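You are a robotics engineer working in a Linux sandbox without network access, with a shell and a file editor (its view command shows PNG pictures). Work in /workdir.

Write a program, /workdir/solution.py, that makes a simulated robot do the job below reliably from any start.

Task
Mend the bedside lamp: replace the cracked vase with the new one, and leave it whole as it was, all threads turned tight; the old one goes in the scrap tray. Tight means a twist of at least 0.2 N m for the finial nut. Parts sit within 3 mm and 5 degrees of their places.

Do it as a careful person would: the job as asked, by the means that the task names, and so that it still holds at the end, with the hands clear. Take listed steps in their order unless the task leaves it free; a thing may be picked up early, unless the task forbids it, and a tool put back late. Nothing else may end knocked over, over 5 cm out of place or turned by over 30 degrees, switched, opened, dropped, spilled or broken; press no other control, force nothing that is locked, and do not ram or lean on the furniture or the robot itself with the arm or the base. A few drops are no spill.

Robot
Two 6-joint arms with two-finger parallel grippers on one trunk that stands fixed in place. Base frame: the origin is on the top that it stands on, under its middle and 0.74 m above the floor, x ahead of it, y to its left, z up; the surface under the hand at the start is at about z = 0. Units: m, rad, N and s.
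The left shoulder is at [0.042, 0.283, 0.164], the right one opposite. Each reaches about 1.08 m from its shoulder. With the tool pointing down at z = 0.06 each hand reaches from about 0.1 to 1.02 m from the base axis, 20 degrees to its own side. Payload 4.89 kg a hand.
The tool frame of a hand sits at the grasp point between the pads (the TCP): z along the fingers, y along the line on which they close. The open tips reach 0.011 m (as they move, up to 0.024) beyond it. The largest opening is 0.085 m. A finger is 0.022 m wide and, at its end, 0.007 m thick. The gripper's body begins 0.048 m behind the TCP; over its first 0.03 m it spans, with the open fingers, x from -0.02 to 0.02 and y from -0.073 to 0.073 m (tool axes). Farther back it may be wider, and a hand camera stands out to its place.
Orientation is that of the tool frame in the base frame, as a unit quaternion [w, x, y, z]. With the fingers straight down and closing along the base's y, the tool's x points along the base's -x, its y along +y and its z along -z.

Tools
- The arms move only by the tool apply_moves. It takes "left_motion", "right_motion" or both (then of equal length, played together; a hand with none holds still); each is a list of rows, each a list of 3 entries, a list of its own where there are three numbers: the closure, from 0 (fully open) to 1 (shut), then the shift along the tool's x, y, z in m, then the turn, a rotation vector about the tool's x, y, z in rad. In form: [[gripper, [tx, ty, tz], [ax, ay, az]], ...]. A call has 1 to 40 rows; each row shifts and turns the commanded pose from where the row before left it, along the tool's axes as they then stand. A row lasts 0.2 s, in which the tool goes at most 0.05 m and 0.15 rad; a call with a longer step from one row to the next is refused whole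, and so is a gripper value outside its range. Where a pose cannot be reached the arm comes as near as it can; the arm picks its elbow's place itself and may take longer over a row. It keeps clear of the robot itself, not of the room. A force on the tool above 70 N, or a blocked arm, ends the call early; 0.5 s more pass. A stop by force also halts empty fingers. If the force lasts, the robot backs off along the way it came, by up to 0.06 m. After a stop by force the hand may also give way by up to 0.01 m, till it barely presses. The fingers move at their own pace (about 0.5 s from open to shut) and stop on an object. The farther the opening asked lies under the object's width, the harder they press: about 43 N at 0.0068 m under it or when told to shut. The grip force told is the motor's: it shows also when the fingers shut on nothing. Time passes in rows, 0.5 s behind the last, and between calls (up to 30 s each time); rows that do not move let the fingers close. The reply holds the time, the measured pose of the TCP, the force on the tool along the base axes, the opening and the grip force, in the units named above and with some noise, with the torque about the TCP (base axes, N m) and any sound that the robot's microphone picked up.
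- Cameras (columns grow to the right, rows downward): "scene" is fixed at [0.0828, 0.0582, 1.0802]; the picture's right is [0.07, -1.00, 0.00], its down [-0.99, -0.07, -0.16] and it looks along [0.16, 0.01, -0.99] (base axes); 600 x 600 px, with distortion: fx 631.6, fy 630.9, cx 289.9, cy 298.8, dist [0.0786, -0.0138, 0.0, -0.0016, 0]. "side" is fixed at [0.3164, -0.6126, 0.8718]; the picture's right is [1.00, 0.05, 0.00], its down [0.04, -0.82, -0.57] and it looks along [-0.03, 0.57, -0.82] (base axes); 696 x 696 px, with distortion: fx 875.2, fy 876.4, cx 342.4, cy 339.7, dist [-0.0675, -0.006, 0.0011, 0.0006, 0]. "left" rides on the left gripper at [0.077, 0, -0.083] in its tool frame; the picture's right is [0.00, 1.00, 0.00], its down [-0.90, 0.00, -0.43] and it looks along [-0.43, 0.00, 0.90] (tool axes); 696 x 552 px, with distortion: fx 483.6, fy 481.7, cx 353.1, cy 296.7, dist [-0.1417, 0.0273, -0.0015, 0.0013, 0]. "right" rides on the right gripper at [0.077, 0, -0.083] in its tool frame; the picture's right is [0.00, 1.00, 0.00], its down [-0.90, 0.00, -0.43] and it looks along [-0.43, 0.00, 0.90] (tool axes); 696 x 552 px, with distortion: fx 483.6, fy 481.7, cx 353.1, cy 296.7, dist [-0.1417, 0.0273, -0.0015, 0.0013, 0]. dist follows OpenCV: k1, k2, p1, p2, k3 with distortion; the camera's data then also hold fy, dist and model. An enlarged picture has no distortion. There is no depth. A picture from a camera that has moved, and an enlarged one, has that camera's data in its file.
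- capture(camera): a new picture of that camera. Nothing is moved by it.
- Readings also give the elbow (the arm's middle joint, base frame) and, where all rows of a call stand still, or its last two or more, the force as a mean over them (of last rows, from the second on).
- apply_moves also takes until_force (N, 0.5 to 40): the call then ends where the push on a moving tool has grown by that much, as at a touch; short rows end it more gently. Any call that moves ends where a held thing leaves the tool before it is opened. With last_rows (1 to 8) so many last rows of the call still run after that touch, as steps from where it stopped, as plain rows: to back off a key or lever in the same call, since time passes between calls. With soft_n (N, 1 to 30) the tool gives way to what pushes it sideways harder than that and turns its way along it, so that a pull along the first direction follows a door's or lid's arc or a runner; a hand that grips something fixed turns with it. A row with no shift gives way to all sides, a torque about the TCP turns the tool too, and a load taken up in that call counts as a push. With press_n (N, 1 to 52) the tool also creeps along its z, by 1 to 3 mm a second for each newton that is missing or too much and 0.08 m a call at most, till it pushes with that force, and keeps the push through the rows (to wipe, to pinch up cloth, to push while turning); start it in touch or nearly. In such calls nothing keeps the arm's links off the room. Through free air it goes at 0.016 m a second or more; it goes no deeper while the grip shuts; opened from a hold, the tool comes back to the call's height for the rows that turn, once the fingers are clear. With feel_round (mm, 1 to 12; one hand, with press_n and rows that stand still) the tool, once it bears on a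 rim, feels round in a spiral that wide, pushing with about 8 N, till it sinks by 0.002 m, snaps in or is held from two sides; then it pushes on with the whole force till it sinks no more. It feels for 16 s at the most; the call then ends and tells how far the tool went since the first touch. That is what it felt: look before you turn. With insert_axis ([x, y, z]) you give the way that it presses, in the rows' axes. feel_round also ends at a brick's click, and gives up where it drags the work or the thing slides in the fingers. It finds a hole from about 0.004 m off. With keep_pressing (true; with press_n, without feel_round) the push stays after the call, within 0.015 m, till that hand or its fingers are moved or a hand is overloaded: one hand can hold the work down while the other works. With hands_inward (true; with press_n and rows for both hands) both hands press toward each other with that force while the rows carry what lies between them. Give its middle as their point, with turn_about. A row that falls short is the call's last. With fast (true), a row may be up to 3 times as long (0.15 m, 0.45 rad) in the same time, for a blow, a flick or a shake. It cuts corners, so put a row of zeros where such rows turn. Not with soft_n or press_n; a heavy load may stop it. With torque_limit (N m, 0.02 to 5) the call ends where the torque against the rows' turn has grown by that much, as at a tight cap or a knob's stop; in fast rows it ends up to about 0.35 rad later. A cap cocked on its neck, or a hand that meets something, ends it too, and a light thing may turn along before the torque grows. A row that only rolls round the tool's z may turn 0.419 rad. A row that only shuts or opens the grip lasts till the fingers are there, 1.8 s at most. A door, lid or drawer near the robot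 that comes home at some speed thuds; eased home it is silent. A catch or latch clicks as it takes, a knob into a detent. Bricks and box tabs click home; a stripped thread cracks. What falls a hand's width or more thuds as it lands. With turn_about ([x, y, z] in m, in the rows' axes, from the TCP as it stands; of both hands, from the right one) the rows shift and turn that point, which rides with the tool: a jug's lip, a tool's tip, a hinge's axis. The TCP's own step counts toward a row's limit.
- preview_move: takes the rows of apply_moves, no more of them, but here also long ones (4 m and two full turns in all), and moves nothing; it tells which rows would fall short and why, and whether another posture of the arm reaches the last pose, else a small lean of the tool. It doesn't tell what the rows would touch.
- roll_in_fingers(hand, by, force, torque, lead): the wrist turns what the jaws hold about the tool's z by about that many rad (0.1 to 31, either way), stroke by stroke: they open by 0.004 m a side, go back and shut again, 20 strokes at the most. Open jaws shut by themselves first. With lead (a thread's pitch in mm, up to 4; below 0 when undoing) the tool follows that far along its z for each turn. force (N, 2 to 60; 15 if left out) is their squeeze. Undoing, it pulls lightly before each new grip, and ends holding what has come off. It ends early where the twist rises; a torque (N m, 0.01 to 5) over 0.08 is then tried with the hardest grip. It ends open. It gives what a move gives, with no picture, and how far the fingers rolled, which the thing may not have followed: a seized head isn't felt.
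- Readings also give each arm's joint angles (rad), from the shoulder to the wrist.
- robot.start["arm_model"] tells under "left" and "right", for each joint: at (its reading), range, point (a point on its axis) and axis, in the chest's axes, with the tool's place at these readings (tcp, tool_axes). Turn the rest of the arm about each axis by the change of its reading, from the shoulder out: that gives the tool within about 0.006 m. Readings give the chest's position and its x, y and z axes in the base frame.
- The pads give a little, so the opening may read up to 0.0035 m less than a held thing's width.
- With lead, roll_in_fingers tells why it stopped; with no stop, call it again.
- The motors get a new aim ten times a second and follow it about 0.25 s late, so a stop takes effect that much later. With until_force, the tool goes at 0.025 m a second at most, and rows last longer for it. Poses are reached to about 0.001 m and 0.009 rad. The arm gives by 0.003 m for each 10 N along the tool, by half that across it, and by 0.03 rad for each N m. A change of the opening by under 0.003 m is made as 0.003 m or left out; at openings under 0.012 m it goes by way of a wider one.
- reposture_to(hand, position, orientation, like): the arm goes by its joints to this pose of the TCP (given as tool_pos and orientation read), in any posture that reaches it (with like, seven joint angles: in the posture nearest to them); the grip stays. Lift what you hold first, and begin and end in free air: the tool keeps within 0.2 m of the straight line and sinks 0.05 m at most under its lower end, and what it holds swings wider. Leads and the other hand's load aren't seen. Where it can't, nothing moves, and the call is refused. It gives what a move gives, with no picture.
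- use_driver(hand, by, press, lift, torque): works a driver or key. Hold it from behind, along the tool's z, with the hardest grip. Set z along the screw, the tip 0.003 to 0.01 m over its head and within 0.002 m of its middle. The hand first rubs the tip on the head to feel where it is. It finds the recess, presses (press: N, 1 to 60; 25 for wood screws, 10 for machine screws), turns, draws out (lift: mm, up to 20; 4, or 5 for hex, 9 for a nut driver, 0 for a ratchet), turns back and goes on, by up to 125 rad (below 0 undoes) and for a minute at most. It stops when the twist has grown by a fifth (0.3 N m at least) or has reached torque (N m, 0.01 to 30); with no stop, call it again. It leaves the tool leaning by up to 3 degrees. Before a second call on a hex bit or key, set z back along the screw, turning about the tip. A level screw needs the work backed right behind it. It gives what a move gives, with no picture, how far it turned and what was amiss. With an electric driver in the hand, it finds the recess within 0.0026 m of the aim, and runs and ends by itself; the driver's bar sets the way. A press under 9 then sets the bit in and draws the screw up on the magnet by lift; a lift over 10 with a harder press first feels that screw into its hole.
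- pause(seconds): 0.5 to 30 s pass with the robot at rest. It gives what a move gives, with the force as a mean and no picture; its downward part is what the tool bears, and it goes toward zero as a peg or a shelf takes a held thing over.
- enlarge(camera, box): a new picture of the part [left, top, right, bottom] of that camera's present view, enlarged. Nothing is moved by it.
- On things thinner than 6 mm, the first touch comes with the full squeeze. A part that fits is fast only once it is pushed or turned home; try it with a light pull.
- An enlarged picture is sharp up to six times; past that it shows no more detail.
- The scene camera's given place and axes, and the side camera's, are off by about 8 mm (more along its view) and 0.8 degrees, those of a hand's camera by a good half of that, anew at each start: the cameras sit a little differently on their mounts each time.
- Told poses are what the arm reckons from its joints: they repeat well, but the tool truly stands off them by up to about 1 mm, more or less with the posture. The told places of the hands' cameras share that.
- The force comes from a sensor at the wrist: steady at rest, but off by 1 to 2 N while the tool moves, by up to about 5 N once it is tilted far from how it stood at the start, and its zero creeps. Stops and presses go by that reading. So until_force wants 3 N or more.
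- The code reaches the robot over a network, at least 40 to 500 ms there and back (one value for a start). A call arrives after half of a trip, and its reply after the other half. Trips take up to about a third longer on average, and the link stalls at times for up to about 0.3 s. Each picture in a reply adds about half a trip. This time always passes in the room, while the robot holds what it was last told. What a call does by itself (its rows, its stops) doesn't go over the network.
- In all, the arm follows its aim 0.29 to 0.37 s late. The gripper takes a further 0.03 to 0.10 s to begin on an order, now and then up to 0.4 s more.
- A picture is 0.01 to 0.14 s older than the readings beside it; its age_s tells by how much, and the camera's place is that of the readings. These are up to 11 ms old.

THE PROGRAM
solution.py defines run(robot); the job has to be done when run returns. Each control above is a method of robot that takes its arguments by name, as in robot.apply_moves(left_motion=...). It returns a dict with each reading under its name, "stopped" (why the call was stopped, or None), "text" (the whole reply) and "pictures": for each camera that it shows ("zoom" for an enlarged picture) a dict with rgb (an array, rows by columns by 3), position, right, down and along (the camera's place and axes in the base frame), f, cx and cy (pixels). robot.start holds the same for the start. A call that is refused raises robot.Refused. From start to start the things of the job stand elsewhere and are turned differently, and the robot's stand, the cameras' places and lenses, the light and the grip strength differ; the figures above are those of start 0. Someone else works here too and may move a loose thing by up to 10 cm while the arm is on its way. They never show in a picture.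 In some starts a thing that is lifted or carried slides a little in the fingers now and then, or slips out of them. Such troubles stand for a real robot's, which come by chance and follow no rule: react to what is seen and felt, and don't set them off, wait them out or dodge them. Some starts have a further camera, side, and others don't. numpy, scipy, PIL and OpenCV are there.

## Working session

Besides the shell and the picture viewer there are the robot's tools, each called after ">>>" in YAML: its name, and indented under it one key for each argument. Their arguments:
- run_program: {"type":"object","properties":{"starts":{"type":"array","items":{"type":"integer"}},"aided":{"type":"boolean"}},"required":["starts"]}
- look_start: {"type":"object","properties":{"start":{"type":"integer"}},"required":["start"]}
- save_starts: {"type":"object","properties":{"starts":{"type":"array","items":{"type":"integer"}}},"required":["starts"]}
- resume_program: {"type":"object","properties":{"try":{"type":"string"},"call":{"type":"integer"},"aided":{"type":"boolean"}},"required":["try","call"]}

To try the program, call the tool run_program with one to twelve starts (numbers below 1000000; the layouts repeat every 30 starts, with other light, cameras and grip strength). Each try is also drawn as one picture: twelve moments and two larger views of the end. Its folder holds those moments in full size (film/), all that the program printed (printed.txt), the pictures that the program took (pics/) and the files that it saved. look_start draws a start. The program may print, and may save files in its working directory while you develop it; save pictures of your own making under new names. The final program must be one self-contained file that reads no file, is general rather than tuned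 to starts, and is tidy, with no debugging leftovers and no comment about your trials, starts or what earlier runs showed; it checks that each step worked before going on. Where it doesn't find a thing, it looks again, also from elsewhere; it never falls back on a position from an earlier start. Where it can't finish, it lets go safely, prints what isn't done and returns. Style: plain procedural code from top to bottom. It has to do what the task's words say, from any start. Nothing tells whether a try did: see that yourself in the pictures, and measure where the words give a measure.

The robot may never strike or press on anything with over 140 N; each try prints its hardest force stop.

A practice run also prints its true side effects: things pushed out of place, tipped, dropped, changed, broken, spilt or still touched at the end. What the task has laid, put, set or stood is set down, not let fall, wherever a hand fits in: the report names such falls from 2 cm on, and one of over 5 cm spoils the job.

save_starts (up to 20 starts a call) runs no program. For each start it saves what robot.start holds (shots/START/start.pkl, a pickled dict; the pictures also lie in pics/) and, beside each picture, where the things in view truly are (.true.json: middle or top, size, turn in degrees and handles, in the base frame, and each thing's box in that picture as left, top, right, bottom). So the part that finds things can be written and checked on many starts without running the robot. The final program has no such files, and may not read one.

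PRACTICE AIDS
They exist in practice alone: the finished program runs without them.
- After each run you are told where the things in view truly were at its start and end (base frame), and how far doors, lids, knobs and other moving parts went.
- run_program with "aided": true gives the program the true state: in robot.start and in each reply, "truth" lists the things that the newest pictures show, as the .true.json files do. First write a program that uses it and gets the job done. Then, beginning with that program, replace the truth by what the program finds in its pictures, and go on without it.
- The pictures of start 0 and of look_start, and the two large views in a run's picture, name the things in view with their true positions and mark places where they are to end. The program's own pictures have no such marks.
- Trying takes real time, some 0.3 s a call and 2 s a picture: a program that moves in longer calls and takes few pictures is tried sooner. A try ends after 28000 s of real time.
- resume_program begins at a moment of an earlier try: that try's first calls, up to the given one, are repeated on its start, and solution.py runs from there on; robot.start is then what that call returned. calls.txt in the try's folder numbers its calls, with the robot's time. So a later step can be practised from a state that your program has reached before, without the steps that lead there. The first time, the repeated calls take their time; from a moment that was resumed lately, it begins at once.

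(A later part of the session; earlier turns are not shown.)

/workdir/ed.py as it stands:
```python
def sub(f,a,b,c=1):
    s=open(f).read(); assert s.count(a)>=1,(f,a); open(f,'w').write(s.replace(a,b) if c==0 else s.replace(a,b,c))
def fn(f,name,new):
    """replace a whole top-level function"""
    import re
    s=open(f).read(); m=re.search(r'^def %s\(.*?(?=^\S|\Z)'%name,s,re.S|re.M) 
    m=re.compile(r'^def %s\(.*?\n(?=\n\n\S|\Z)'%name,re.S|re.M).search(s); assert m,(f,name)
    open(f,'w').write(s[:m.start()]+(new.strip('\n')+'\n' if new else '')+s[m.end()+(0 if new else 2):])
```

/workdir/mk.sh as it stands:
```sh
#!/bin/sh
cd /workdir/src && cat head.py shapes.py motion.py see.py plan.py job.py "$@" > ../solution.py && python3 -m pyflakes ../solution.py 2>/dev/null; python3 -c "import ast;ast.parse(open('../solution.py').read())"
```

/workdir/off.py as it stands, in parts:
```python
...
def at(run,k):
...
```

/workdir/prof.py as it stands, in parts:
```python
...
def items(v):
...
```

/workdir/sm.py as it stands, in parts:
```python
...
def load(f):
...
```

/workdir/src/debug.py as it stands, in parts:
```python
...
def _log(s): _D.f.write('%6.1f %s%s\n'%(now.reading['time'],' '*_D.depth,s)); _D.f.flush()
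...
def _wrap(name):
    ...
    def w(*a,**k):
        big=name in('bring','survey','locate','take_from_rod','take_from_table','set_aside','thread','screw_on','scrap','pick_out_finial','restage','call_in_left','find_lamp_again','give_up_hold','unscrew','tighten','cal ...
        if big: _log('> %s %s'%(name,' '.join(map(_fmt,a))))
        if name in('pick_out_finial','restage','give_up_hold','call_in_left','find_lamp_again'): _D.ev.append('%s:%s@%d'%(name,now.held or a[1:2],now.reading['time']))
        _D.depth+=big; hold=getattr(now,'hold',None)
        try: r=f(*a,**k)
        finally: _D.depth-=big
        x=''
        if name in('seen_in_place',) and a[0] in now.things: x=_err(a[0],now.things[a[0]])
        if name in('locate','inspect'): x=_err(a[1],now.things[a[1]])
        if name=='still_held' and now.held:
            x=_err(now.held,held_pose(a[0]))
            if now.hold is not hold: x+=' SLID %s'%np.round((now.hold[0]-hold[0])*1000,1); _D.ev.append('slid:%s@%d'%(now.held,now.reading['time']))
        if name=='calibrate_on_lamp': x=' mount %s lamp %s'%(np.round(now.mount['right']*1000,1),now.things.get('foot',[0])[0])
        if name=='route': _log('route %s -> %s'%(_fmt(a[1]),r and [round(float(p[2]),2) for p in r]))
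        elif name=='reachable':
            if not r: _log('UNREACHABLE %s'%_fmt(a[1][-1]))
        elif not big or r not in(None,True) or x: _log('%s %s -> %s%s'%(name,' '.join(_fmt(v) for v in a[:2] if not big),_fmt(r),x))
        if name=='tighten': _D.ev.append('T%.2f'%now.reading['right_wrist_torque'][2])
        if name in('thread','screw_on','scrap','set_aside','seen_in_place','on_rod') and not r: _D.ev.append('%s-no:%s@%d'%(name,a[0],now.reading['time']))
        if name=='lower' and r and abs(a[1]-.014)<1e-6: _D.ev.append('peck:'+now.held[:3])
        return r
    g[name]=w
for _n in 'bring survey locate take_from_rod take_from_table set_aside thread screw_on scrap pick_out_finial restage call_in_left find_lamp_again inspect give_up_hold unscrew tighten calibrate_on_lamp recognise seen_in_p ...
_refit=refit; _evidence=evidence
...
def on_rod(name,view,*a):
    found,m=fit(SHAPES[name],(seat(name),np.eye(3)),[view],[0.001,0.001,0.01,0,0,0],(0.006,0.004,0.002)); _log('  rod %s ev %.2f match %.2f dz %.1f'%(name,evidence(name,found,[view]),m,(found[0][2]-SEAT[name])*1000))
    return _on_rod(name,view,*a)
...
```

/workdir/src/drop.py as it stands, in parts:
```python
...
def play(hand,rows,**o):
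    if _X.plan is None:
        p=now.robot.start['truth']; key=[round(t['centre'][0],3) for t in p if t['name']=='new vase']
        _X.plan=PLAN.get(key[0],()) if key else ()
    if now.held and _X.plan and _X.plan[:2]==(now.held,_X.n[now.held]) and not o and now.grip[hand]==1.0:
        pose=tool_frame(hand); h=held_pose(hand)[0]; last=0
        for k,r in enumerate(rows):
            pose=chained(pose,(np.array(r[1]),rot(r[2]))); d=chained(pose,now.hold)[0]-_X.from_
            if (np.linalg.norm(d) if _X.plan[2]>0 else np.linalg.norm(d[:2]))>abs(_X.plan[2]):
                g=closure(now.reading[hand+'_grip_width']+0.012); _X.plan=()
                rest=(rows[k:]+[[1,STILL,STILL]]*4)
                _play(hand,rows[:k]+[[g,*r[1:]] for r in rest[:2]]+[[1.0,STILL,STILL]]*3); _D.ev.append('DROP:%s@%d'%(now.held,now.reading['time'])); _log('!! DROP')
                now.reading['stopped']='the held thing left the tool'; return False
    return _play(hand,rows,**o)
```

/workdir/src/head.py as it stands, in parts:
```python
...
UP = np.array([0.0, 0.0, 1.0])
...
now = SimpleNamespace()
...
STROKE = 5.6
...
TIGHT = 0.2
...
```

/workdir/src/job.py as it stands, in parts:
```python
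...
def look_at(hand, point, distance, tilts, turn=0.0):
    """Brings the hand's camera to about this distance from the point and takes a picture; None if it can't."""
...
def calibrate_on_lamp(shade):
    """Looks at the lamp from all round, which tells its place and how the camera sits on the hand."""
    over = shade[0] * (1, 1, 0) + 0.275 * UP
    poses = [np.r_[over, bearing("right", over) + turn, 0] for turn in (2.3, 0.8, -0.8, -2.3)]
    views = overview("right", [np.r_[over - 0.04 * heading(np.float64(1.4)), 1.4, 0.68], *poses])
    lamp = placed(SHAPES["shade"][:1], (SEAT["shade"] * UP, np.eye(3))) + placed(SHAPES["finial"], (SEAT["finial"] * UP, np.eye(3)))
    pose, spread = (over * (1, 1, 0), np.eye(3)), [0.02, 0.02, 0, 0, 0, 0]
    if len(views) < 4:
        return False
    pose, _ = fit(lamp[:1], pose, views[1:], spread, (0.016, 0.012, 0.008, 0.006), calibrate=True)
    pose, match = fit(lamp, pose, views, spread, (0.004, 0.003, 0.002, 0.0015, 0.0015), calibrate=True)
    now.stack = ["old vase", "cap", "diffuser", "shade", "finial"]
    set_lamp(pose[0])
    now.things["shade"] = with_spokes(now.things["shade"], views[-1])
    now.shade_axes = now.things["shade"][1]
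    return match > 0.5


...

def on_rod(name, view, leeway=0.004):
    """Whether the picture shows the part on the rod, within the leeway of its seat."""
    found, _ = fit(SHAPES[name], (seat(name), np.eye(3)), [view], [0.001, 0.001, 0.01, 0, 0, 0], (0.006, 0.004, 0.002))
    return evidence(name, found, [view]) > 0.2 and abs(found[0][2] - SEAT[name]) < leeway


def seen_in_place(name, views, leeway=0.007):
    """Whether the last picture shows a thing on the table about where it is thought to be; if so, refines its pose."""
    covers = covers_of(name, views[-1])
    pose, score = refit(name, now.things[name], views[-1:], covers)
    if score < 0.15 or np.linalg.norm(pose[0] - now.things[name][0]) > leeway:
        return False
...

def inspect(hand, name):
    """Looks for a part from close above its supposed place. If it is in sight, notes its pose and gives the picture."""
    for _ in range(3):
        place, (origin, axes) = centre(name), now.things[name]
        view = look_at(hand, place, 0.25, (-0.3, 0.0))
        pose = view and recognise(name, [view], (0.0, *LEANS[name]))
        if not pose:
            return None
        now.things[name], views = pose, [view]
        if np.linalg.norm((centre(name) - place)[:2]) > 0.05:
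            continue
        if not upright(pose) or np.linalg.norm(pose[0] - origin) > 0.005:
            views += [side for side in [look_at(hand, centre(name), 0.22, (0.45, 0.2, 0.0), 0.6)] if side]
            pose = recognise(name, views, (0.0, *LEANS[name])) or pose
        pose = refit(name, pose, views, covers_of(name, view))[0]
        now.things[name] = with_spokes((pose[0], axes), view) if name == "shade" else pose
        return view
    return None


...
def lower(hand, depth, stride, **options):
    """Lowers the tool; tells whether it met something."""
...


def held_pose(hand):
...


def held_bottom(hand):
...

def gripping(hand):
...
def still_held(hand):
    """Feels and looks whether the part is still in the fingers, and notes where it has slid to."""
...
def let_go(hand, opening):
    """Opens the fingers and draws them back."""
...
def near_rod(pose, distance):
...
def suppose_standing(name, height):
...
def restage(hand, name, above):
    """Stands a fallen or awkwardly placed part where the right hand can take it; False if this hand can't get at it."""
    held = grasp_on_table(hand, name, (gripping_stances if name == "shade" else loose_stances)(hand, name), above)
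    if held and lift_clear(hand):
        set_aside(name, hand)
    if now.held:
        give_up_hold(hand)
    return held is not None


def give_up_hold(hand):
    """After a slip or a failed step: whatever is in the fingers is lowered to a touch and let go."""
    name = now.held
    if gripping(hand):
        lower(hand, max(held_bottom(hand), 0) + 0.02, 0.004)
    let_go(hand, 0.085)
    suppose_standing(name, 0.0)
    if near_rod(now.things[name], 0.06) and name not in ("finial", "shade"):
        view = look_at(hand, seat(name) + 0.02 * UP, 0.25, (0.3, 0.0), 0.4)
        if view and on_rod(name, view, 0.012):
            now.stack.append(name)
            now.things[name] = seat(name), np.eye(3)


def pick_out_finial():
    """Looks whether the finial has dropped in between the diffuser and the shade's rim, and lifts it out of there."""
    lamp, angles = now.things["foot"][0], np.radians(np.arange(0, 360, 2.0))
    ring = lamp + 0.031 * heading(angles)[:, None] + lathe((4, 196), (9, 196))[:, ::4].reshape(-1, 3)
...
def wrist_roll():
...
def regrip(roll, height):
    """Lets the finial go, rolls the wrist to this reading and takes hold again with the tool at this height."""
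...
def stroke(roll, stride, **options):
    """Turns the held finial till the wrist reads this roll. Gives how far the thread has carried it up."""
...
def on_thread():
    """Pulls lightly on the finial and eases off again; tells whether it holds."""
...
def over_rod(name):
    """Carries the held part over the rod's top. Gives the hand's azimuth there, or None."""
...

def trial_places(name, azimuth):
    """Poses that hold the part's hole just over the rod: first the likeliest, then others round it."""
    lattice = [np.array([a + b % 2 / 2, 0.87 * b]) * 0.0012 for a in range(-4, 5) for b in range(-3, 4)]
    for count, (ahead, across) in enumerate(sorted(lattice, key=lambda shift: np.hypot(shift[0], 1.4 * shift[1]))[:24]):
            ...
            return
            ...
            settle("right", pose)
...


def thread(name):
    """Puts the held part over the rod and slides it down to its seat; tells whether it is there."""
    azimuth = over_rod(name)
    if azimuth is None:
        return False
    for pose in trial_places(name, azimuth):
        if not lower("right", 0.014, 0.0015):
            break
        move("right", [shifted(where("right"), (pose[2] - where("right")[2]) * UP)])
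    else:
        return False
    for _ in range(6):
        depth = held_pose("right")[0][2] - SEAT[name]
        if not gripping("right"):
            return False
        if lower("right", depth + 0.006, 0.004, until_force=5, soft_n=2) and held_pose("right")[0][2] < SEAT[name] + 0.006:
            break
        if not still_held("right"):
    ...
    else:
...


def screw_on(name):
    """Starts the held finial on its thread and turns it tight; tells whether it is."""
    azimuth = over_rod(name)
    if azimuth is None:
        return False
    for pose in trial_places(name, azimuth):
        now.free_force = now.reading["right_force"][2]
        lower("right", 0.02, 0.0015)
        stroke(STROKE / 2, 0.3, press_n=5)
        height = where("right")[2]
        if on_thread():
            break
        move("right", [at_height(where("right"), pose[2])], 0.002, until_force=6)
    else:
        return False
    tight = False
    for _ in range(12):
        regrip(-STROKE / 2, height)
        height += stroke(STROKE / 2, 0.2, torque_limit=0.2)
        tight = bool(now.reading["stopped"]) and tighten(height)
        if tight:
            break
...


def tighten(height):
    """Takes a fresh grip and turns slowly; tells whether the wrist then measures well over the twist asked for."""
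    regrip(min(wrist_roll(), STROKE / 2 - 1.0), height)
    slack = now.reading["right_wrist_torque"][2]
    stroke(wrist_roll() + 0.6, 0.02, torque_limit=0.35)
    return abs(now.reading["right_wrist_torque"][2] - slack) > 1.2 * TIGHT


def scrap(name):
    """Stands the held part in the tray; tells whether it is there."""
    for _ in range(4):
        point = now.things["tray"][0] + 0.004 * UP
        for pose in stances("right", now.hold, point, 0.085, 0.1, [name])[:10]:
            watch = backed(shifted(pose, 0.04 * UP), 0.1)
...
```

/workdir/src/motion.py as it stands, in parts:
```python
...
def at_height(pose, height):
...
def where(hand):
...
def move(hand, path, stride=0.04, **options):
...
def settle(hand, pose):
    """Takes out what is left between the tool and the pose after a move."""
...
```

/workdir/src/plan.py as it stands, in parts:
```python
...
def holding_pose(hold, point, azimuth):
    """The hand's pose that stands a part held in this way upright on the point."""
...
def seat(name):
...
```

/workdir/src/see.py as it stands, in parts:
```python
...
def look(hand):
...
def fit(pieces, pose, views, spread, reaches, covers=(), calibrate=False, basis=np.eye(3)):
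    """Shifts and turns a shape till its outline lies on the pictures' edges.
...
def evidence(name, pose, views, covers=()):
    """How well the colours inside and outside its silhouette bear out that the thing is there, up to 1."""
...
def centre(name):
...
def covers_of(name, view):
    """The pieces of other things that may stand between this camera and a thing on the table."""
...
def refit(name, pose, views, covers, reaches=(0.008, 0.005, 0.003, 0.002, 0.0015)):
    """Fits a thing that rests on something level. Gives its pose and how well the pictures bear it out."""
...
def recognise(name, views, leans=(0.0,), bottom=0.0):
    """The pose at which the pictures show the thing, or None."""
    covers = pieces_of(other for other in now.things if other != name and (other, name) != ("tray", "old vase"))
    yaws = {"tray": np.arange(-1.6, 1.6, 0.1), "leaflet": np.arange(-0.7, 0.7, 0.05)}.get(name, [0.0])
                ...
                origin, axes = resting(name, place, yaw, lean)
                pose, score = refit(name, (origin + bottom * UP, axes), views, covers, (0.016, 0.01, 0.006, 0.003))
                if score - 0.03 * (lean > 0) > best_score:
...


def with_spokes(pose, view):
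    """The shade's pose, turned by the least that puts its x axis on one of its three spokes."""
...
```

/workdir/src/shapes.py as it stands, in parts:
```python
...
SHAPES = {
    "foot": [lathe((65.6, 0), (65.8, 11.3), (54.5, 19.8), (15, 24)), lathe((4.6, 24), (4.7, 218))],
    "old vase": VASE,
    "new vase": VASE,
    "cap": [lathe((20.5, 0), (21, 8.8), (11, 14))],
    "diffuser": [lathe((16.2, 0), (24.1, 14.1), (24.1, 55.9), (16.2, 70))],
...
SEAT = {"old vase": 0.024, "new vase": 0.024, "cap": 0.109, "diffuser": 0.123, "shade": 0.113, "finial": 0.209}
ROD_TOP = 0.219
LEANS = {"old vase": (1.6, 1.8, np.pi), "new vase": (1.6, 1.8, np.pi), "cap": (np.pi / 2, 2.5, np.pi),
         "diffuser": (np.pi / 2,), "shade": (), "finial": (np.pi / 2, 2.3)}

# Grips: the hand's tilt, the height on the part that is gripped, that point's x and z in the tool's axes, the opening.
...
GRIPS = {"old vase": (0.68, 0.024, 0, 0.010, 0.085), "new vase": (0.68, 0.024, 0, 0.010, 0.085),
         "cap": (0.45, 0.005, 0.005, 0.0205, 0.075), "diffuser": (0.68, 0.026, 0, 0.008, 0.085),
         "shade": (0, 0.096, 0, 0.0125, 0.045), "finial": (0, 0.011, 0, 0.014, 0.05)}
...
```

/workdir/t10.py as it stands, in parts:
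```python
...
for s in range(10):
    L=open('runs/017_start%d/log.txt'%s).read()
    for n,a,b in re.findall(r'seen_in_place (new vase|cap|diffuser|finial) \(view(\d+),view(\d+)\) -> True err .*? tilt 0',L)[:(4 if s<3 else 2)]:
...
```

```bash
cd /workdir && python3 - <<'E'
import sys; sys.path.insert(0,'/workdir')
from ed import *
S='/workdir/src/see.py'; J='/workdir/src/job.py'
sub(S,'covers, (0.016, 0.01, 0.006, 0.003))','covers, (0.018, 0.014, 0.01, 0.006, 0.003))')
fn(J,'inspect','''
def inspect(hand, name):
    """Looks for a part from above its supposed place and from the side. Notes its pose and gives the first picture."""
    for _ in range(3):
        place, axes = centre(name), now.things[name][1]
        above = look_at(hand, place, 0.25, (-0.3, 0.0))
        pose = above and recognise(name, [above], (0.0, *LEANS[name]))
        if not pose:
            return None
        now.things[name] = pose
        if np.linalg.norm((centre(name) - place)[:2]) < 0.05:
            views = [view for view in (above, look_at(hand, centre(name), 0.22, (0.55, 0.35, 0.15), 0.4)) if view]
            pose = recognise(name, views, (0.0, *LEANS[name]))
            if pose:
                pose = refit(name, pose, views, covers_of(name, above))[0]
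                now.things[name] = with_spokes((pose[0], axes), above) if name == "shade" else pose
                return above
    return None
''')
fn(J,'trial_places','''
def likeliest_shift(misses):
    """Where the hole most likely fits over the rod, given where its mouth has come to rest so far, from the rod's top.

    The nearer a miss was, the deeper the hole's chamfer let it sink."""
    shifts = np.stack(np.meshgrid(*[np.linspace(-0.008, 0.008, 65)] * 2), -1)
    odds = (1 + (shifts ** 2).sum(2) / 0.002 ** 2) ** -2
    if misses:
        gaps = np.linalg.norm(shifts[:, :, None] - np.array(misses)[:, :2], axis=3)
        levels = np.array(misses)[:, 2] + np.maximum(CHAMFER - gaps, 0)
        misfits = (levels - levels.mean(2, keepdims=True)) / 0.001
        odds *= np.prod(np.minimum(0.2 + gaps / 0.0012, 1) / (1 + misfits ** 2) ** 3, axis=2)
        odds /= 1 + (levels.mean(2) / 0.0015) ** 2
    return np.r_[shifts.reshape(-1, 2)[np.argmax(cv2.GaussianBlur(odds / odds.max(), (0, 0), 2))], 0]


def touches(name):
    """Carries the held part over the rod and lowers it onto the top, time after time. Yields how deep it got."""
    azimuth, misses = over_rod(name), []
    origin = now.things["foot"][0] + (ROD_TOP - HOLE_HEIGHT.get(name, 0)) * UP
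    while azimuth is not None and len(misses) < 24:
        pose = holding_pose(now.hold, origin + likeliest_shift(misses) + 0.006 * UP, azimuth)
        if not misses:
            move("right", [at_height(pose, where("right")[2])])
        move("right", [pose], 0.005, until_force=4)
        settle("right", pose)
        now.free_force = now.reading["right_force"][2]
        lower("right", 0.014, 0.0015)
        misses.append(held_pose("right")[0] - origin)
        yield -misses[-1][2]
        move("right", [at_height(where("right"), pose[2])], 0.003, until_force=6)
        if not still_held("right") or now.slid:
            return
''')
fn(J,'thread','''
def thread(name):
    """Puts the held part over the rod and slides it down to its seat; tells whether it is there."""
    if not any(depth > 0.005 for depth in touches(name)):
        return False
    for _ in range(6):
        if not gripping("right"):
            return False
        met = lower("right", held_pose("right")[0][2] - SEAT[name] + 0.006, 0.004, until_force=5, soft_n=2)
        if met and held_pose("right")[0][2] < SEAT[name] + 0.006:
            let_go("right", GRIPS[name][4])
            note_on_rod(name)
            return bool(on_rod(name, look("right")))
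        if not still_held("right"):
            return False
    return False
''')
fn(J,'screw_on','''
def screw_on(name):
    """Starts the held finial on its thread and turns it tight; tells whether it is."""
    for _ in touches(name):
        regrip(-STROKE / 2, where("right")[2]) if wrist_roll() > 0 else None
        stroke(STROKE / 2, 0.3, press_n=5)
        height = where("right")[2]
        if on_thread():
            break
    else:
        return False
    for _ in range(12):
        regrip(-STROKE / 2, height)
        height += stroke(STROKE / 2, 0.2, torque_limit=TIGHT)
        tight = bool(now.reading["stopped"]) and tighten(height)
        if tight:
            break
    let_go("right", GRIPS[name][4])
    note_on_rod(name)
    return tight and bool(on_rod(name, look("right")))
'''.replace('''        regrip(-STROKE / 2, where("right")[2]) if wrist_roll() > 0 else None\n''',''))
fn(J,'tighten','''
def tighten(height):
    """Turns slowly, with fresh grips. Tells whether the finial then stands still under well over the twist asked for."""
    for _ in range(4):
        regrip(min(wrist_roll(), STROKE / 2 - 1.0), height)
        first = wrist_roll()
        stroke(first + 0.6, 0.02, torque_limit=1.75 * TIGHT)
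        if "torque" not in str(now.reading["stopped"]):
            break
        if wrist_roll() - first < 0.05:
            return True
    return False
''')
fn(J,'on_rod','''
def on_rod(name, view, leeway=0.004):
    """The part's pose if the picture shows it on the rod, within the leeway of its seat; else None."""
    pose, _ = fit(SHAPES[name], (seat(name), np.eye(3)), [view], [0.001, 0.001, 0.01, 0, 0, 0], (0.008, 0.006, 0.004, 0.002))
    return pose if evidence(name, pose, [view]) > 0.2 and abs(pose[0][2] - SEAT[name]) < leeway else None


def note_on_rod(name, rise=0.0):
    now.stack.append(name)
    now.things[name] = seat(name) + rise * UP, now.shade_axes if name == "shade" else np.eye(3)
''')
sub('/workdir/src/shapes.py','ROD_TOP = 0.219\n','ROD_TOP = 0.219\nHOLE_HEIGHT = {"shade": 0.08}\nCHAMFER = 0.0024\n')
E
cat > t12.py <<'E'
from off import *
import re
def ev(n,v):
    p,m=fit(SHAPES[n],(seat(n),I),[v],[0.001,0.001,0.01,0,0,0],(0.008,0.006,0.004,0.002)); return '%.2f/%.2f/%+.0f'%(evidence(n,p,[v]),m,(p[0][2]-SEAT[n])*1000)
order=['finial','shade','diffuser','cap','old vase']
for s in range(10):
    L=open('runs/017_start%d/log.txt'%s).read(); o=[]
    for n,k in re.findall(r'on_rod ([a-z ]+) view(\d+)',L):
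        v=at('017_start%d'%s,int(k)); i=order.index(n.replace('new','old'))
        o.append('%s %s'%(n[:3],ev(n,v))+(' [%s]'%ev(order[i-1],v) if i else ''))
    print(s,' '.join(o[:5])); print('   ',' '.join(o[5:]))
for k in (11,12,13): print(ev('finial',at('017_start7',k)))
E
python3 t12.py
```

```text
0 fin 0.72/0.61/-2 sha 0.86/0.90/-0 [-0.07/0.37/+7] dif 0.47/0.67/-0 [0.01/0.12/+1] cap 0.77/0.88/+0 [-0.03/0.23/-10] old 0.42/0.47/+1 [0.06/0.35/-0]
    new 0.28/0.31/-3 [0.02/0.29/-0] cap 0.73/0.91/-2 [-0.23/0.15/+7] dif 0.47/0.67/+0 [0.02/0.11/+1] sha 0.89/0.89/-0 [-0.06/0.39/+6] fin 0.72/0.68/+2
1 fin 0.71/0.69/-1 sha 0.66/0.95/-0 [0.15/0.40/+2] dif 0.35/0.45/-0 [0.01/0.22/+3] cap 0.70/0.91/-0 [0.16/0.18/-3] old 0.32/0.43/+0 [0.11/0.48/-0]
    new 0.41/0.45/+0 [0.11/0.48/+0] cap 0.70/0.90/+0 [0.16/0.20/-4] dif 0.35/0.44/+0 [0.01/0.22/+2] sha 0.68/0.96/+0 [0.12/0.52/+4] fin 0.69/0.69/-1
2 fin 0.73/0.69/-2 sha 0.88/0.91/-0 [-0.05/0.42/+6] dif 0.57/0.71/-0 [0.03/0.18/+1] cap 0.64/0.85/+0 [-0.13/0.20/+8] old 0.43/0.49/+0 [0.03/0.51/-1]
    new 0.33/0.56/-0 [0.12/0.35/+2] cap 0.64/0.84/+1 [-0.01/0.15/+0] dif 0.56/0.72/-0 [0.04/0.19/+4] sha 0.88/0.89/-1 [-0.04/0.37/+5] fin 0.69/0.80/+0
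3 fin 0.75/0.74/-2 sha 0.85/0.97/+0 [0.09/0.48/+1] dif 0.50/0.78/-0 [0.02/0.17/+1] cap 0.73/0.93/+0 [-0.24/0.13/+7] old 0.44/0.50/+0 [0.10/0.33/-0]
    new 0.47/0.48/+0 [0.10/0.33/-0] cap 0.79/0.92/-0 [-0.14/0.07/+0] dif 0.50/0.76/-1 [0.01/0.15/+1] sha 0.88/0.96/-0 [0.13/0.38/+1] fin 0.73/0.72/-1
4 fin 0.70/0.77/-2 sha 0.89/0.94/-0 [0.11/0.43/+4] dif 0.39/0.68/-0 [-0.01/0.14/+1] cap 0.59/0.85/-1 [-0.24/0.27/+8] old 0.43/0.45/+1 [0.06/0.32/-0]
    new 0.29/0.43/+4 [0.06/0.42/-1] cap 0.59/0.85/-1 [-0.24/0.28/+8] dif 0.39/0.68/-0 [0.00/0.10/+1] sha 0.90/0.95/-0 [0.11/0.42/+5] fin 0.69/0.75/-1
5 fin 0.75/0.74/-2 sha 0.88/0.91/+0 [0.11/0.35/+2] dif 0.57/0.72/-0 [-0.02/0.12/+1] cap 0.67/0.84/-0 [0.10/0.27/-11] old 0.38/0.49/+1 [0.09/0.44/-0]
    new 0.47/0.47/+1 [0.10/0.40/-0] cap 0.66/0.86/+0 [0.10/0.31/-10] dif 0.58/0.74/-0 [-0.02/0.13/+1] sha 0.88/0.90/+0 [-0.07/0.40/+7] fin 0.72/0.69/-2
6 fin 0.74/0.75/-2 sha 0.89/0.93/-0 [0.07/0.35/+3] dif 0.66/0.75/-0 [0.00/0.12/+1] cap 0.79/0.91/-0 [0.04/0.22/-11] old 0.49/0.42/+0 [0.09/0.36/-0]
    new 0.52/0.46/+0 [0.09/0.36/-0] cap 0.79/0.91/-1 [-0.02/0.03/-1] dif 0.67/0.73/+0 [-0.00/0.16/+1] sha 0.89/0.92/-0 [-0.01/0.37/+6] fin 0.72/0.66/+1
7 fin 0.71/0.93/-0
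    
8 fin 0.69/0.85/-0 sha 0.84/0.84/-0 [-0.03/0.44/+7] dif 0.55/0.61/+0 [0.03/0.13/+1] cap 0.80/0.90/-0 [-0.06/0.04/-1] old 0.52/0.49/+0 [0.09/0.33/-1]
    new 0.53/0.46/+1 [0.08/0.33/-1] cap 0.79/0.91/-0 [-0.19/0.06/+6] dif 0.53/0.58/-0 [-0.00/0.11/+1] sha 0.87/0.83/-0 [-0.03/0.47/+8] fin 0.71/0.71/-2
9 fin 0.69/0.61/-2 sha 0.69/0.86/+0 [0.10/0.41/+3] dif 0.32/0.51/-0 [0.03/0.15/+1] cap 0.68/0.85/+1 [-0.07/0.07/-3] old 0.23/0.43/+4 [0.08/0.37/-0]
    new 0.28/0.40/+1 [0.11/0.36/-1] cap 0.67/0.88/-1 [-0.18/0.16/+6] dif 0.31/0.49/-0 [0.03/0.14/+1] sha 0.70/0.85/-0 [0.12/0.41/+4] fin 0.67/0.57/-2
0.47/0.97/+5
0.60/0.91/+7
0.46/0.94/+1
```

```bash
cd /workdir && python3 - <<'E'
import sys; sys.path.insert(0,'/workdir')
from ed import *
J='/workdir/src/job.py'
sub(J,'def on_rod(name, view, leeway=0.004):','def on_rod(name, view, leeway=0.006):')
sub(J,'evidence(name, pose, [view]) > 0.2 and abs','evidence(name, pose, [view]) > 0.18 and abs')
fn(J,'give_up_hold','''
def give_up_hold(hand):
    """After a slip or a failed step: whatever is in the fingers is lowered to a touch and let go."""
    name = now.held
    if gripping(hand):
        lower(hand, max(held_bottom(hand), 0) + 0.02, 0.004)
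    let_go(hand, 0.085)
    suppose_standing(name, 0.0)
    if near_rod(now.things[name], 0.06):
        place, now.things[name] = now.things[name], (seat(name), np.eye(3))
        view = look_at(hand, centre(name), 0.25, (0.45, 0.2, 0.0), 0.4)
        pose = view and on_rod(name, view, 0.014)
        if pose:
            note_on_rod(name, max(pose[0][2] - SEAT[name], 0))
        else:
            now.things[name] = place
''')
sub('/workdir/src/drop.py',"""        p=now.robot.start['truth']; key=[round(t['centre'][0],3) for t in p if t['name']=='new vase']
        _X.plan=PLAN.get(key[0],()) if key else ()""","""        _X.plan=min(PLAN,key=lambda e:np.linalg.norm(np.array(e[0])-(now.robot.start['right_tool_pos']+now.robot.start['left_tool_pos'])))[1]""")
sub('/workdir/src/drop.py',"    if _X.plan is None:","    if _X.plan is None:")
D='/workdir/src/debug.py'
sub(D,"(0.006,0.004,0.002)); _log('  rod","(0.008,0.006,0.004,0.002)); _log('  rod")
sub(D,"if name=='lower' and r and abs(a[1]-.014)<1e-6: _D.ev.append('peck:'+now.held[:3])","if name=='likeliest_shift' and a[0]: _D.ev[:]=[e for e in _D.ev if e!='peck%d:%s'%(len(a[0])-1,now.held[:3])]+['peck%d:%s'%(len(a[0]),now.held[:3])]")
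sub(D,"lower on_thread'.split()","lower on_thread likeliest_shift'.split()")
sub(D,"_D.ev.append('T%.2f'%now.reading['right_wrist_torque'][2])","_D.ev.append('T%s'%r)")
E
cat > mkdrop.py <<'E'
import pickle,sys,os
plan=eval(sys.argv[1]); out=[]
for s,p in plan.items():
    st=pickle.load(open('shots/%d/start.pkl'%s,'rb')); out.append((list(st['right_tool_pos'])+list(st['left_tool_pos']),p))
open('src/z.py','w').write('PLAN=%r\n'%out+(sys.argv[2] if len(sys.argv)>2 else '')+'\n'); os.system('./mk.sh debug.py drop.py z.py'); print(len({tuple(o[0]) for o in out}),len(out))
E
python3 mkdrop.py "{10:('shade',1,.04),11:('shade',1,.07),12:('shade',1,.10),13:('shade',1,.125),14:('shade',1,-.03),15:('shade',1,-.07),16:('shade',1,-.12),17:('shade',1,-.2),18:('shade',1,.085),19:('shade',1,-.05)}" "
_guh=give_up_hold
def give_up_hold(hand):
    n=now.held; _guh(hand)
    if n=='shade':
        now.things[n]=(seat(n),np.eye(3))
        for t in ((-.3,),(.5,)): look_at(hand,now.things['foot'][0]+.15*UP,.35,t)
        overview(hand,VANTAGES[0][1:]); print(_T['shade']['centre'],_T['shade'].get('tilt'),now.things['foot'][0]); raise Stuck('test')
"
```

```text
10 10
```

>>> run_program:
  starts: [10,11,12,13,14,15,16,17,18,19]
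  aided: true

```text
start 10: the program ran to its end; ended at 176 s after 106 calls; force stops 0; side effects: none; picture: runs/018_start10/film.png
truly, at the start (base frame, m): new vase middle [0.278, 0.301, 0.043], turned 132.0 degrees; opal diffuser middle [0.325, 0.1, 0.158], turned -90.0 degrees; pleated bedside shade middle [0.325, 0.1, 0.161], turned -90.0 degrees; finial nut middle [0.325, 0.1, 0.224], turned -90.0 degrees; cracked vase middle [0.325, 0.1, 0.067], turned -90.0 degrees; old scrap top [0.327, -0.165, 0.004], turned -63.0 degrees; leaflet middle [0.603, 0.048, 0.133], turned -85.0 degrees
truly, at the end (base frame, m): new vase middle [0.278, 0.301, 0.043], turned 132.0 degrees; brass vase cap middle [0.325, 0.1, 0.116], turned -90.0 degrees; opal diffuser middle [0.325, 0.1, 0.158], turned -90.0 degrees; pleated bedside shade middle [0.325, 0.1, 0.161], turned -90.0 degrees; finial nut middle [0.16, 0.04, 0.015], turned -141.0 degrees; cracked vase middle [0.325, 0.1, 0.067], turned -90.0 degrees; old scrap top [0.327, -0.165, 0.004], turned -63.0 degrees
[0.325, 0.1, 0.161] 0 [0.32494048 0.10039867 0.        ]
Stopped: test. Not done: set aside the shade, set aside the diffuser, set aside the cap, scrap the old vase, thread the new vase, thread the cap, thread the diffuser, thread the shade, screw on the finial
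cpu 5 DROP:shade@156 give_up_hold:shade@156

start 11: the program ran to its end; ended at 191 s after 109 calls; force stops 0; side effects: none; picture: runs/018_start11/film.png
truly, at the start (base frame, m): new vase middle [0.081, 0.197, 0.043], turned 154.0 degrees; brass vase cap middle [0.275, 0.1, 0.116], turned -90.0 degrees; opal diffuser middle [0.275, 0.1, 0.158], turned -90.0 degrees; pleated bedside shade middle [0.275, 0.1, 0.161], turned -90.0 degrees; finial nut middle [0.275, 0.1, 0.224], turned -90.0 degrees; cracked vase middle [0.275, 0.1, 0.067], turned -90.0 degrees; old scrap top [0.395, -0.23, 0.004], turned -88.0 degrees; leaflet middle [0.562, 0.097, 0.133], turned -82.0 degrees
truly, at the end (base frame, m): new vase middle [0.081, 0.197, 0.043], turned 154.0 degrees; brass vase cap middle [0.275, 0.1, 0.116], turned -90.0 degrees; opal diffuser middle [0.275, 0.1, 0.158], turned -90.0 degrees; pleated bedside shade middle [0.276, 0.1, 0.161], turned -90.0 degrees; finial nut middle [0.359, -0.059, 0.015], turned -164.0 degrees; cracked vase middle [0.275, 0.1, 0.067], turned -90.0 degrees; old scrap top [0.395, -0.23, 0.004], turned -88.0 degrees
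[0.276, 0.1, 0.161] 0 [0.27542566 0.09969847 0.        ]
Stopped: test. Not done: set aside the shade, set aside the diffuser, set aside the cap, scrap the old vase, thread the new vase, thread the cap, thread the diffuser, thread the shade, screw on the finial
cpu 5 DROP:shade@169 give_up_hold:shade@169

start 12: the program ran to its end; ended at 178 s after 112 calls; force stops 0; side effects: none; picture: runs/018_start12/film.png
truly, at the start (base frame, m): new vase middle [0.178, 0.27, 0.043], turned -169.0 degrees; opal diffuser middle [0.325, 0.05, 0.158], turned -90.0 degrees; pleated bedside shade middle [0.325, 0.05, 0.161], turned -90.0 degrees; finial nut middle [0.325, 0.05, 0.224], turned -90.0 degrees; old scrap top [0.327, -0.291, 0.004], turned -116.0 degrees; leaflet middle [0.565, 0.012, 0.133], turned -82.0 degrees
truly, at the end (base frame, m): new vase middle [0.178, 0.27, 0.043], turned -169.0 degrees; brass vase cap middle [0.325, 0.05, 0.116], turned -90.0 degrees; opal diffuser middle [0.325, 0.05, 0.158], turned -90.0 degrees; pleated bedside shade middle [0.325, 0.05, 0.161], turned -89.0 degrees; finial nut middle [0.381, -0.119, 0.015], turned -165.0 degrees; cracked vase middle [0.325, 0.05, 0.067], turned -90.0 degrees; old scrap top [0.327, -0.291, 0.004], turned -116.0 degrees
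[0.325, 0.05, 0.161] 0 [0.32497117 0.04957955 0.        ]
Stopped: test. Not done: set aside the shade, set aside the diffuser, set aside the cap, scrap the old vase, thread the new vase, thread the cap, thread the diffuser, thread the shade, screw on the finial
cpu 5 DROP:shade@158 give_up_hold:shade@158

start 13: the program ran to its end; ended at 171 s after 111 calls; force stops 0; side effects: none; picture: runs/018_start13/film.png
truly, at the start (base frame, m): new vase middle [0.26, 0.239, 0.043], turned 126.0 degrees; opal diffuser middle [0.275, 0.1, 0.158], turned -90.0 degrees; pleated bedside shade middle [0.275, 0.1, 0.161], turned -90.0 degrees; finial nut middle [0.275, 0.1, 0.224], turned -90.0 degrees; cracked vase middle [0.275, 0.1, 0.067], turned -90.0 degrees; old scrap top [0.39, -0.225, 0.004], turned -95.0 degrees; leaflet middle [0.535, 0.126, 0.133], turned -76.0 degrees; scrap tray middle [0.39, -0.225, 0.015], turned -95.0 degrees
truly, at the end (base frame, m): new vase middle [0.26, 0.239, 0.043], turned 126.0 degrees; opal diffuser middle [0.275, 0.1, 0.158], turned -90.0 degrees; pleated bedside shade middle [0.275, 0.1, 0.161], turned -90.0 degrees; finial nut middle [0.12, 0.18, 0.015], turned -140.0 degrees; cracked vase middle [0.275, 0.1, 0.067], turned -90.0 degrees; old scrap top [0.39, -0.225, 0.004], turned -95.0 degrees
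[0.275, 0.1, 0.161] 0 [0.2750129  0.10003495 0.        ]
Stopped: test. Not done: set aside the shade, set aside the diffuser, set aside the cap, scrap the old vase, thread the new vase, thread the cap, thread the diffuser, thread the shade, screw on the finial
cpu 5 DROP:shade@154 give_up_hold:shade@154

start 14: the program ran to its end; ended at 200 s after 114 calls; force stops 0; side effects: none; picture: runs/018_start14/film.png
truly, at the start (base frame, m): new vase middle [0.178, 0.206, 0.043], turned -145.0 degrees; opal diffuser middle [0.275, 0.05, 0.158], turned -90.0 degrees; pleated bedside shade middle [0.275, 0.05, 0.161], turned -90.0 degrees; finial nut middle [0.275, 0.05, 0.224], turned -90.0 degrees; cracked vase middle [0.275, 0.05, 0.067], turned -90.0 degrees; old scrap top [0.315, -0.182, 0.004], turned -123.0 degrees; leaflet middle [0.565, 0.016, 0.133], turned -98.0 degrees; scrap tray middle [0.315, -0.182, 0.015], turned -123.0 degrees
truly, at the end (base frame, m): new vase middle [0.178, 0.206, 0.043], turned -145.0 degrees; opal diffuser middle [0.275, 0.05, 0.158], turned -90.0 degrees; pleated bedside shade middle [0.275, 0.044, 0.185], turned -93.0 degrees; finial nut middle [0.119, 0.02, 0.015], turned 170.0 degrees; cracked vase middle [0.275, 0.05, 0.067], turned -90.0 degrees; old scrap top [0.315, -0.182, 0.004], turned -123.0 degrees
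[0.275, 0.044, 0.185] 14 [0.27465355 0.04915061 0.        ]
Stopped: test. Not done: set aside the shade, set aside the diffuser, set aside the cap, scrap the old vase, thread the new vase, thread the cap, thread the diffuser, thread the shade, screw on the finial
cpu 6 heard:thud@181 DROP:shade@181 set_aside-no:shade@181 give_up_hold:shade@181

start 15: the program ran to its end; ended at 191 s after 111 calls; force stops 0; side effects: none; picture: runs/018_start15/film.png
truly, at the start (base frame, m): new vase middle [0.248, 0.228, 0.043], turned 86.0 degrees; brass vase cap middle [0.275, 0.1, 0.116], turned -90.0 degrees; opal diffuser middle [0.275, 0.1, 0.158], turned -90.0 degrees; pleated bedside shade middle [0.275, 0.1, 0.161], turned -90.0 degrees; finial nut middle [0.275, 0.1, 0.224], turned -90.0 degrees; cracked vase middle [0.275, 0.1, 0.067], turned -90.0 degrees; old scrap top [0.255, -0.164, 0.004], turned -60.0 degrees; leaflet middle [0.564, 0.109, 0.133], turned -85.0 degrees
truly, at the end (base frame, m): new vase middle [0.248, 0.228, 0.043], turned 86.0 degrees; opal diffuser middle [0.274, 0.1, 0.158], turned -90.0 degrees; pleated bedside shade middle [0.286, 0.07, 0.165], turned -132.0 degrees; finial nut middle [0.12, 0.181, 0.015], turned -120.0 degrees; cracked vase middle [0.274, 0.1, 0.067], turned -90.0 degrees; old scrap top [0.255, -0.164, 0.004], turned -60.0 degrees
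[0.286, 0.07, 0.165] 63 [0.27514043 0.09876685 0.        ]
Stopped: test. Not done: set aside the shade, set aside the diffuser, set aside the cap, scrap the old vase, thread the new vase, thread the cap, thread the diffuser, thread the shade, screw on the finial
cpu 6 DROP:shade@172 set_aside-no:shade@172 give_up_hold:shade@172

start 16: the program ran to its end; ended at 168 s after 110 calls; force stops 0; side effects: none; picture: runs/018_start16/film.png
truly, at the start (base frame, m): new vase middle [0.141, 0.214, 0.043], turned 99.0 degrees; opal diffuser middle [0.275, 0.1, 0.158], turned -90.0 degrees; pleated bedside shade middle [0.275, 0.1, 0.161], turned -90.0 degrees; finial nut middle [0.275, 0.1, 0.224], turned -90.0 degrees; cracked vase middle [0.275, 0.1, 0.067], turned -90.0 degrees; old scrap top [0.288, -0.148, 0.004], turned -87.0 degrees; leaflet middle [0.491, 0.021, 0.133], turned -88.0 degrees; weighted lamp foot middle [0.275, 0.1, 0.109], turned -90.0 degrees; scrap tray middle [0.288, -0.148, 0.015], turned -87.0 degrees
truly, at the end (base frame, m): new vase middle [0.141, 0.214, 0.043], turned 99.0 degrees; opal diffuser middle [0.275, 0.1, 0.158], turned -90.0 degrees; pleated bedside shade middle [0.367, -0.125, 0.065], turned 167.0 degrees; finial nut middle [0.14, 0.001, 0.015], turned -146.0 degrees; cracked vase middle [0.275, 0.1, 0.067], turned -90.0 degrees; old scrap top [0.288, -0.148, 0.004], turned -87.0 degrees
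[0.367, -0.125, 0.065] 175 [0.27440762 0.09991003 0.        ]
Stopped: test. Not done: set aside the shade, set aside the diffuser, set aside the cap, scrap the old vase, thread the new vase, thread the cap, thread the diffuser, thread the shade, screw on the finial
cpu 6 heard:thud@153 DROP:shade@153 set_aside-no:shade@153 give_up_hold:shade@153

start 17: the program ran to its end; ended at 163 s after 105 calls; force stops 0; side effects: none; picture: runs/018_start17/film.png
truly, at the start (base frame, m): new vase middle [0.255, 0.227, 0.043], turned -142.0 degrees; brass vase cap middle [0.275, 0.1, 0.116], turned -90.0 degrees; opal diffuser middle [0.275, 0.1, 0.158], turned -90.0 degrees; pleated bedside shade middle [0.275, 0.1, 0.161], turned -90.0 degrees; finial nut middle [0.275, 0.1, 0.224], turned -90.0 degrees; cracked vase middle [0.275, 0.1, 0.067], turned -90.0 degrees; old scrap top [0.353, -0.204, 0.004], turned -94.0 degrees; leaflet middle [0.528, 0.148, 0.133], turned -90.0 degrees
truly, at the end (base frame, m): new vase middle [0.255, 0.227, 0.043], turned -142.0 degrees; brass vase cap middle [0.275, 0.1, 0.116], turned -90.0 degrees; opal diffuser middle [0.275, 0.1, 0.158], turned -90.0 degrees; pleated bedside shade middle [0.352, -0.064, 0.065], turned -119.0 degrees; finial nut middle [0.12, 0.181, 0.015], turned -125.0 degrees; cracked vase middle [0.275, 0.1, 0.067], turned -90.0 degrees; old scrap top [0.352, -0.204, 0.004], turned -94.0 degrees
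[0.352, -0.064, 0.065] 12 [0.27446793 0.10006144 0.        ]
Stopped: test. Not done: set aside the shade, set aside the diffuser, set aside the cap, scrap the old vase, thread the new vase, thread the cap, thread the diffuser, thread the shade, screw on the finial
cpu 6 heard:thud@147 DROP:shade@147 set_aside-no:shade@147 give_up_hold:shade@147

start 18: the program ran to its end; ended at 193 s after 112 calls; force stops 0; side effects: none; picture: runs/018_start18/film.png
truly, at the start (base frame, m): new vase middle [0.176, 0.193, 0.043], turned -137.0 degrees; opal diffuser middle [0.325, 0.1, 0.158], turned -90.0 degrees; pleated bedside shade middle [0.325, 0.1, 0.161], turned -90.0 degrees; finial nut middle [0.325, 0.1, 0.224], turned -90.0 degrees; cracked vase middle [0.325, 0.1, 0.067], turned -90.0 degrees; old scrap top [0.367, -0.214, 0.004], turned -56.0 degrees; leaflet middle [0.568, 0.128, 0.133], turned -101.0 degrees; scrap tray middle [0.367, -0.214, 0.015], turned -56.0 degrees; weighted lamp foot middle [0.325, 0.1, 0.109], turned -90.0 degrees
truly, at the end (base frame, m): new vase middle [0.176, 0.193, 0.043], turned -137.0 degrees; brass vase cap middle [0.325, 0.1, 0.116], turned -90.0 degrees; opal diffuser middle [0.325, 0.1, 0.158], turned -90.0 degrees; pleated bedside shade middle [0.324, 0.1, 0.161], turned -90.0 degrees; finial nut middle [0.2, -0.02, 0.015], turned -154.0 degrees; cracked vase middle [0.325, 0.1, 0.067], turned -90.0 degrees; old scrap top [0.367, -0.214, 0.004], turned -56.0 degrees
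[0.324, 0.1, 0.161] 0 [0.32559885 0.09956168 0.        ]
Stopped: test. Not done: set aside the shade, set aside the diffuser, set aside the cap, scrap the old vase, thread the new vase, thread the cap, thread the diffuser, thread the shade, screw on the finial
cpu 5 DROP:shade@171 give_up_hold:shade@171

start 19: the program ran to its end; ended at 171 s after 112 calls; force stops 0; side effects: none; picture: runs/018_start19/film.png
truly, at the start (base frame, m): new vase middle [0.394, 0.014, 0.043], turned 61.0 degrees; brass vase cap middle [0.275, 0.0, 0.116], turned -90.0 degrees; opal diffuser middle [0.275, 0.0, 0.158], turned -90.0 degrees; pleated bedside shade middle [0.275, 0.0, 0.161], turned -90.0 degrees; finial nut middle [0.275, 0.0, 0.224], turned -90.0 degrees; cracked vase middle [0.275, 0.0, 0.067], turned -90.0 degrees; old scrap top [0.409, -0.284, 0.004], turned -94.0 degrees; leaflet middle [0.565, 0.065, 0.133], turned -90.0 degrees; weighted lamp foot middle [0.275, 0.0, 0.109], turned -90.0 degrees
truly, at the end (base frame, m): new vase middle [0.394, 0.014, 0.043], turned 61.0 degrees; brass vase cap middle [0.275, 0.0, 0.116], turned -90.0 degrees; opal diffuser middle [0.275, -0.001, 0.158], turned -90.0 degrees; pleated bedside shade middle [0.275, 0.0, 0.161], turned -90.0 degrees; finial nut middle [0.267, 0.03, 0.194], turned -1.0 degrees; cracked vase middle [0.275, 0.0, 0.067], turned -90.0 degrees; old scrap top [0.409, -0.284, 0.004], turned -94.0 degrees; weighted lamp foot middle [0.275, 0.0, 0.109], turned -90.0 degrees; leaflet middle [0.565, 0.065, 0.133], turned -90.0 degrees
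Stopped: the finial could not be taken off the rod. Not done: set aside the finial, set aside the shade, set aside the diffuser, set aside the cap, scrap the old vase, thread the new vase, thread the cap, thread the diffuser, thread the shade, screw on the finial
cpu 5 set_aside-no:finial@127 give_up_hold:finial@127
```

```bash
cd /workdir && f(){ ls runs/018_start$1/s0*pkl | tail -$2 | head -$3; }; python3 sm.py $(f 14 4 2) $(f 15 4 2) $(f 16 2 1) $(f 17 2 1) $(f 19 9 2) $(f 19 3 1); awk '/> set_aside finial/{f=1} f' runs/018_start19/log.txt | grep -v "view[0-9]* #" | cut -c1-170 | head -24
```

```text
 124.6  > set_aside finial
 124.6   route [0.2397, 0.1794, 0.0703, 1.0638, 0.0011] -> [0.27, 0.13, 0.07]
 127.1     #78 r [0.2667, 0.0399, 0.274, 3.0496, -0.0043] F[-0.6, -0.8, -0.1] T-0.01 w0.0000 STOP[stopped in row 5 (right hand): the held thing left the tool; the comma] 
 127.1  set_aside  -> False
 127.1  > give_up_hold right
 128.8     #79 r [0.2667, 0.0399, 0.2739, 3.0496, -0.0042] F[-0.7, -0.8, 0.0] T-0.02 w0.0851 
 130.2     #81 r [0.2659, 0.0404, 0.3541, 3.0496, -0.0062] F[-1.0, 0.0, -0.8] T-0.01 w0.0851 
 130.2   route [0.2701, -0.0766, 0.353, 1.5101, 0.45] -> [0.35]
 133.6     #83 r [0.2707, -0.077, 0.3525, 1.5114, 0.4553] F[-0.4, 1.3, 0.6] T-0.07 w0.0851 
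 133.6     rod finial ev 0.38 match 0.38 dz 3.1
 133.6   on_rod finial view11 -> ([0.2748, 0.0, 0.2121],ax[0.0, 0.0, 1.0])
 133.6  > take_from_rod finial
 133.6   route [0.2747, -0.0, 0.314, -1.9899, 0.0] -> [0.31]
 140.1     #86 r [0.2749, 0.0002, 0.314, -1.9894, 0.0039] F[-1.1, -0.7, 0.1] T0.01 w0.0505 
 140.1     rod finial ev 0.36 match 0.29 dz -1.4
 140.1   on_rod finial view12 -> ([0.2749, -0.0, 0.2076],ax[0.0, 0.0, 1.0])
 144.4     #88 r [0.2747, 0.0001, 0.2342, -1.9867, 0.0055] F[-1.0, 0.4, 0.3] T0.01 w0.0505 
 145.8     #89 r [0.2749, 0.0002, 0.2345, -1.9867, -0.0023] F[-0.1, 0.1, 0.8] T0.02 w0.0095 
 147.3     #90 r [0.2749, 0.0002, 0.2344, -1.9867, -0.0023] F[-1.2, 0.5, 0.3] T0.0 w0.0498 
 148.5     #92 r [0.2744, -0.0008, 0.3144, -1.9866, -0.006] F[-1.2, 0.3, -0.3] T0.0 w0.0498 
 148.5   route [0.2747, -0.0, 0.314, -1.9899, 0.0] -> [0.31]
 149.5     #94 r [0.2749, 0.0002, 0.3134, -1.9939, 0.0049] F[-0.8, -0.2, 0.0] T0.0 w0.0498 
 149.5     rod finial ev 0.35 match 0.28 dz -2.1
 149.5   on_rod finial view13 -> ([0.2749, -0.0, 0.2069],ax[0.0, 0.0, 1.0])
```

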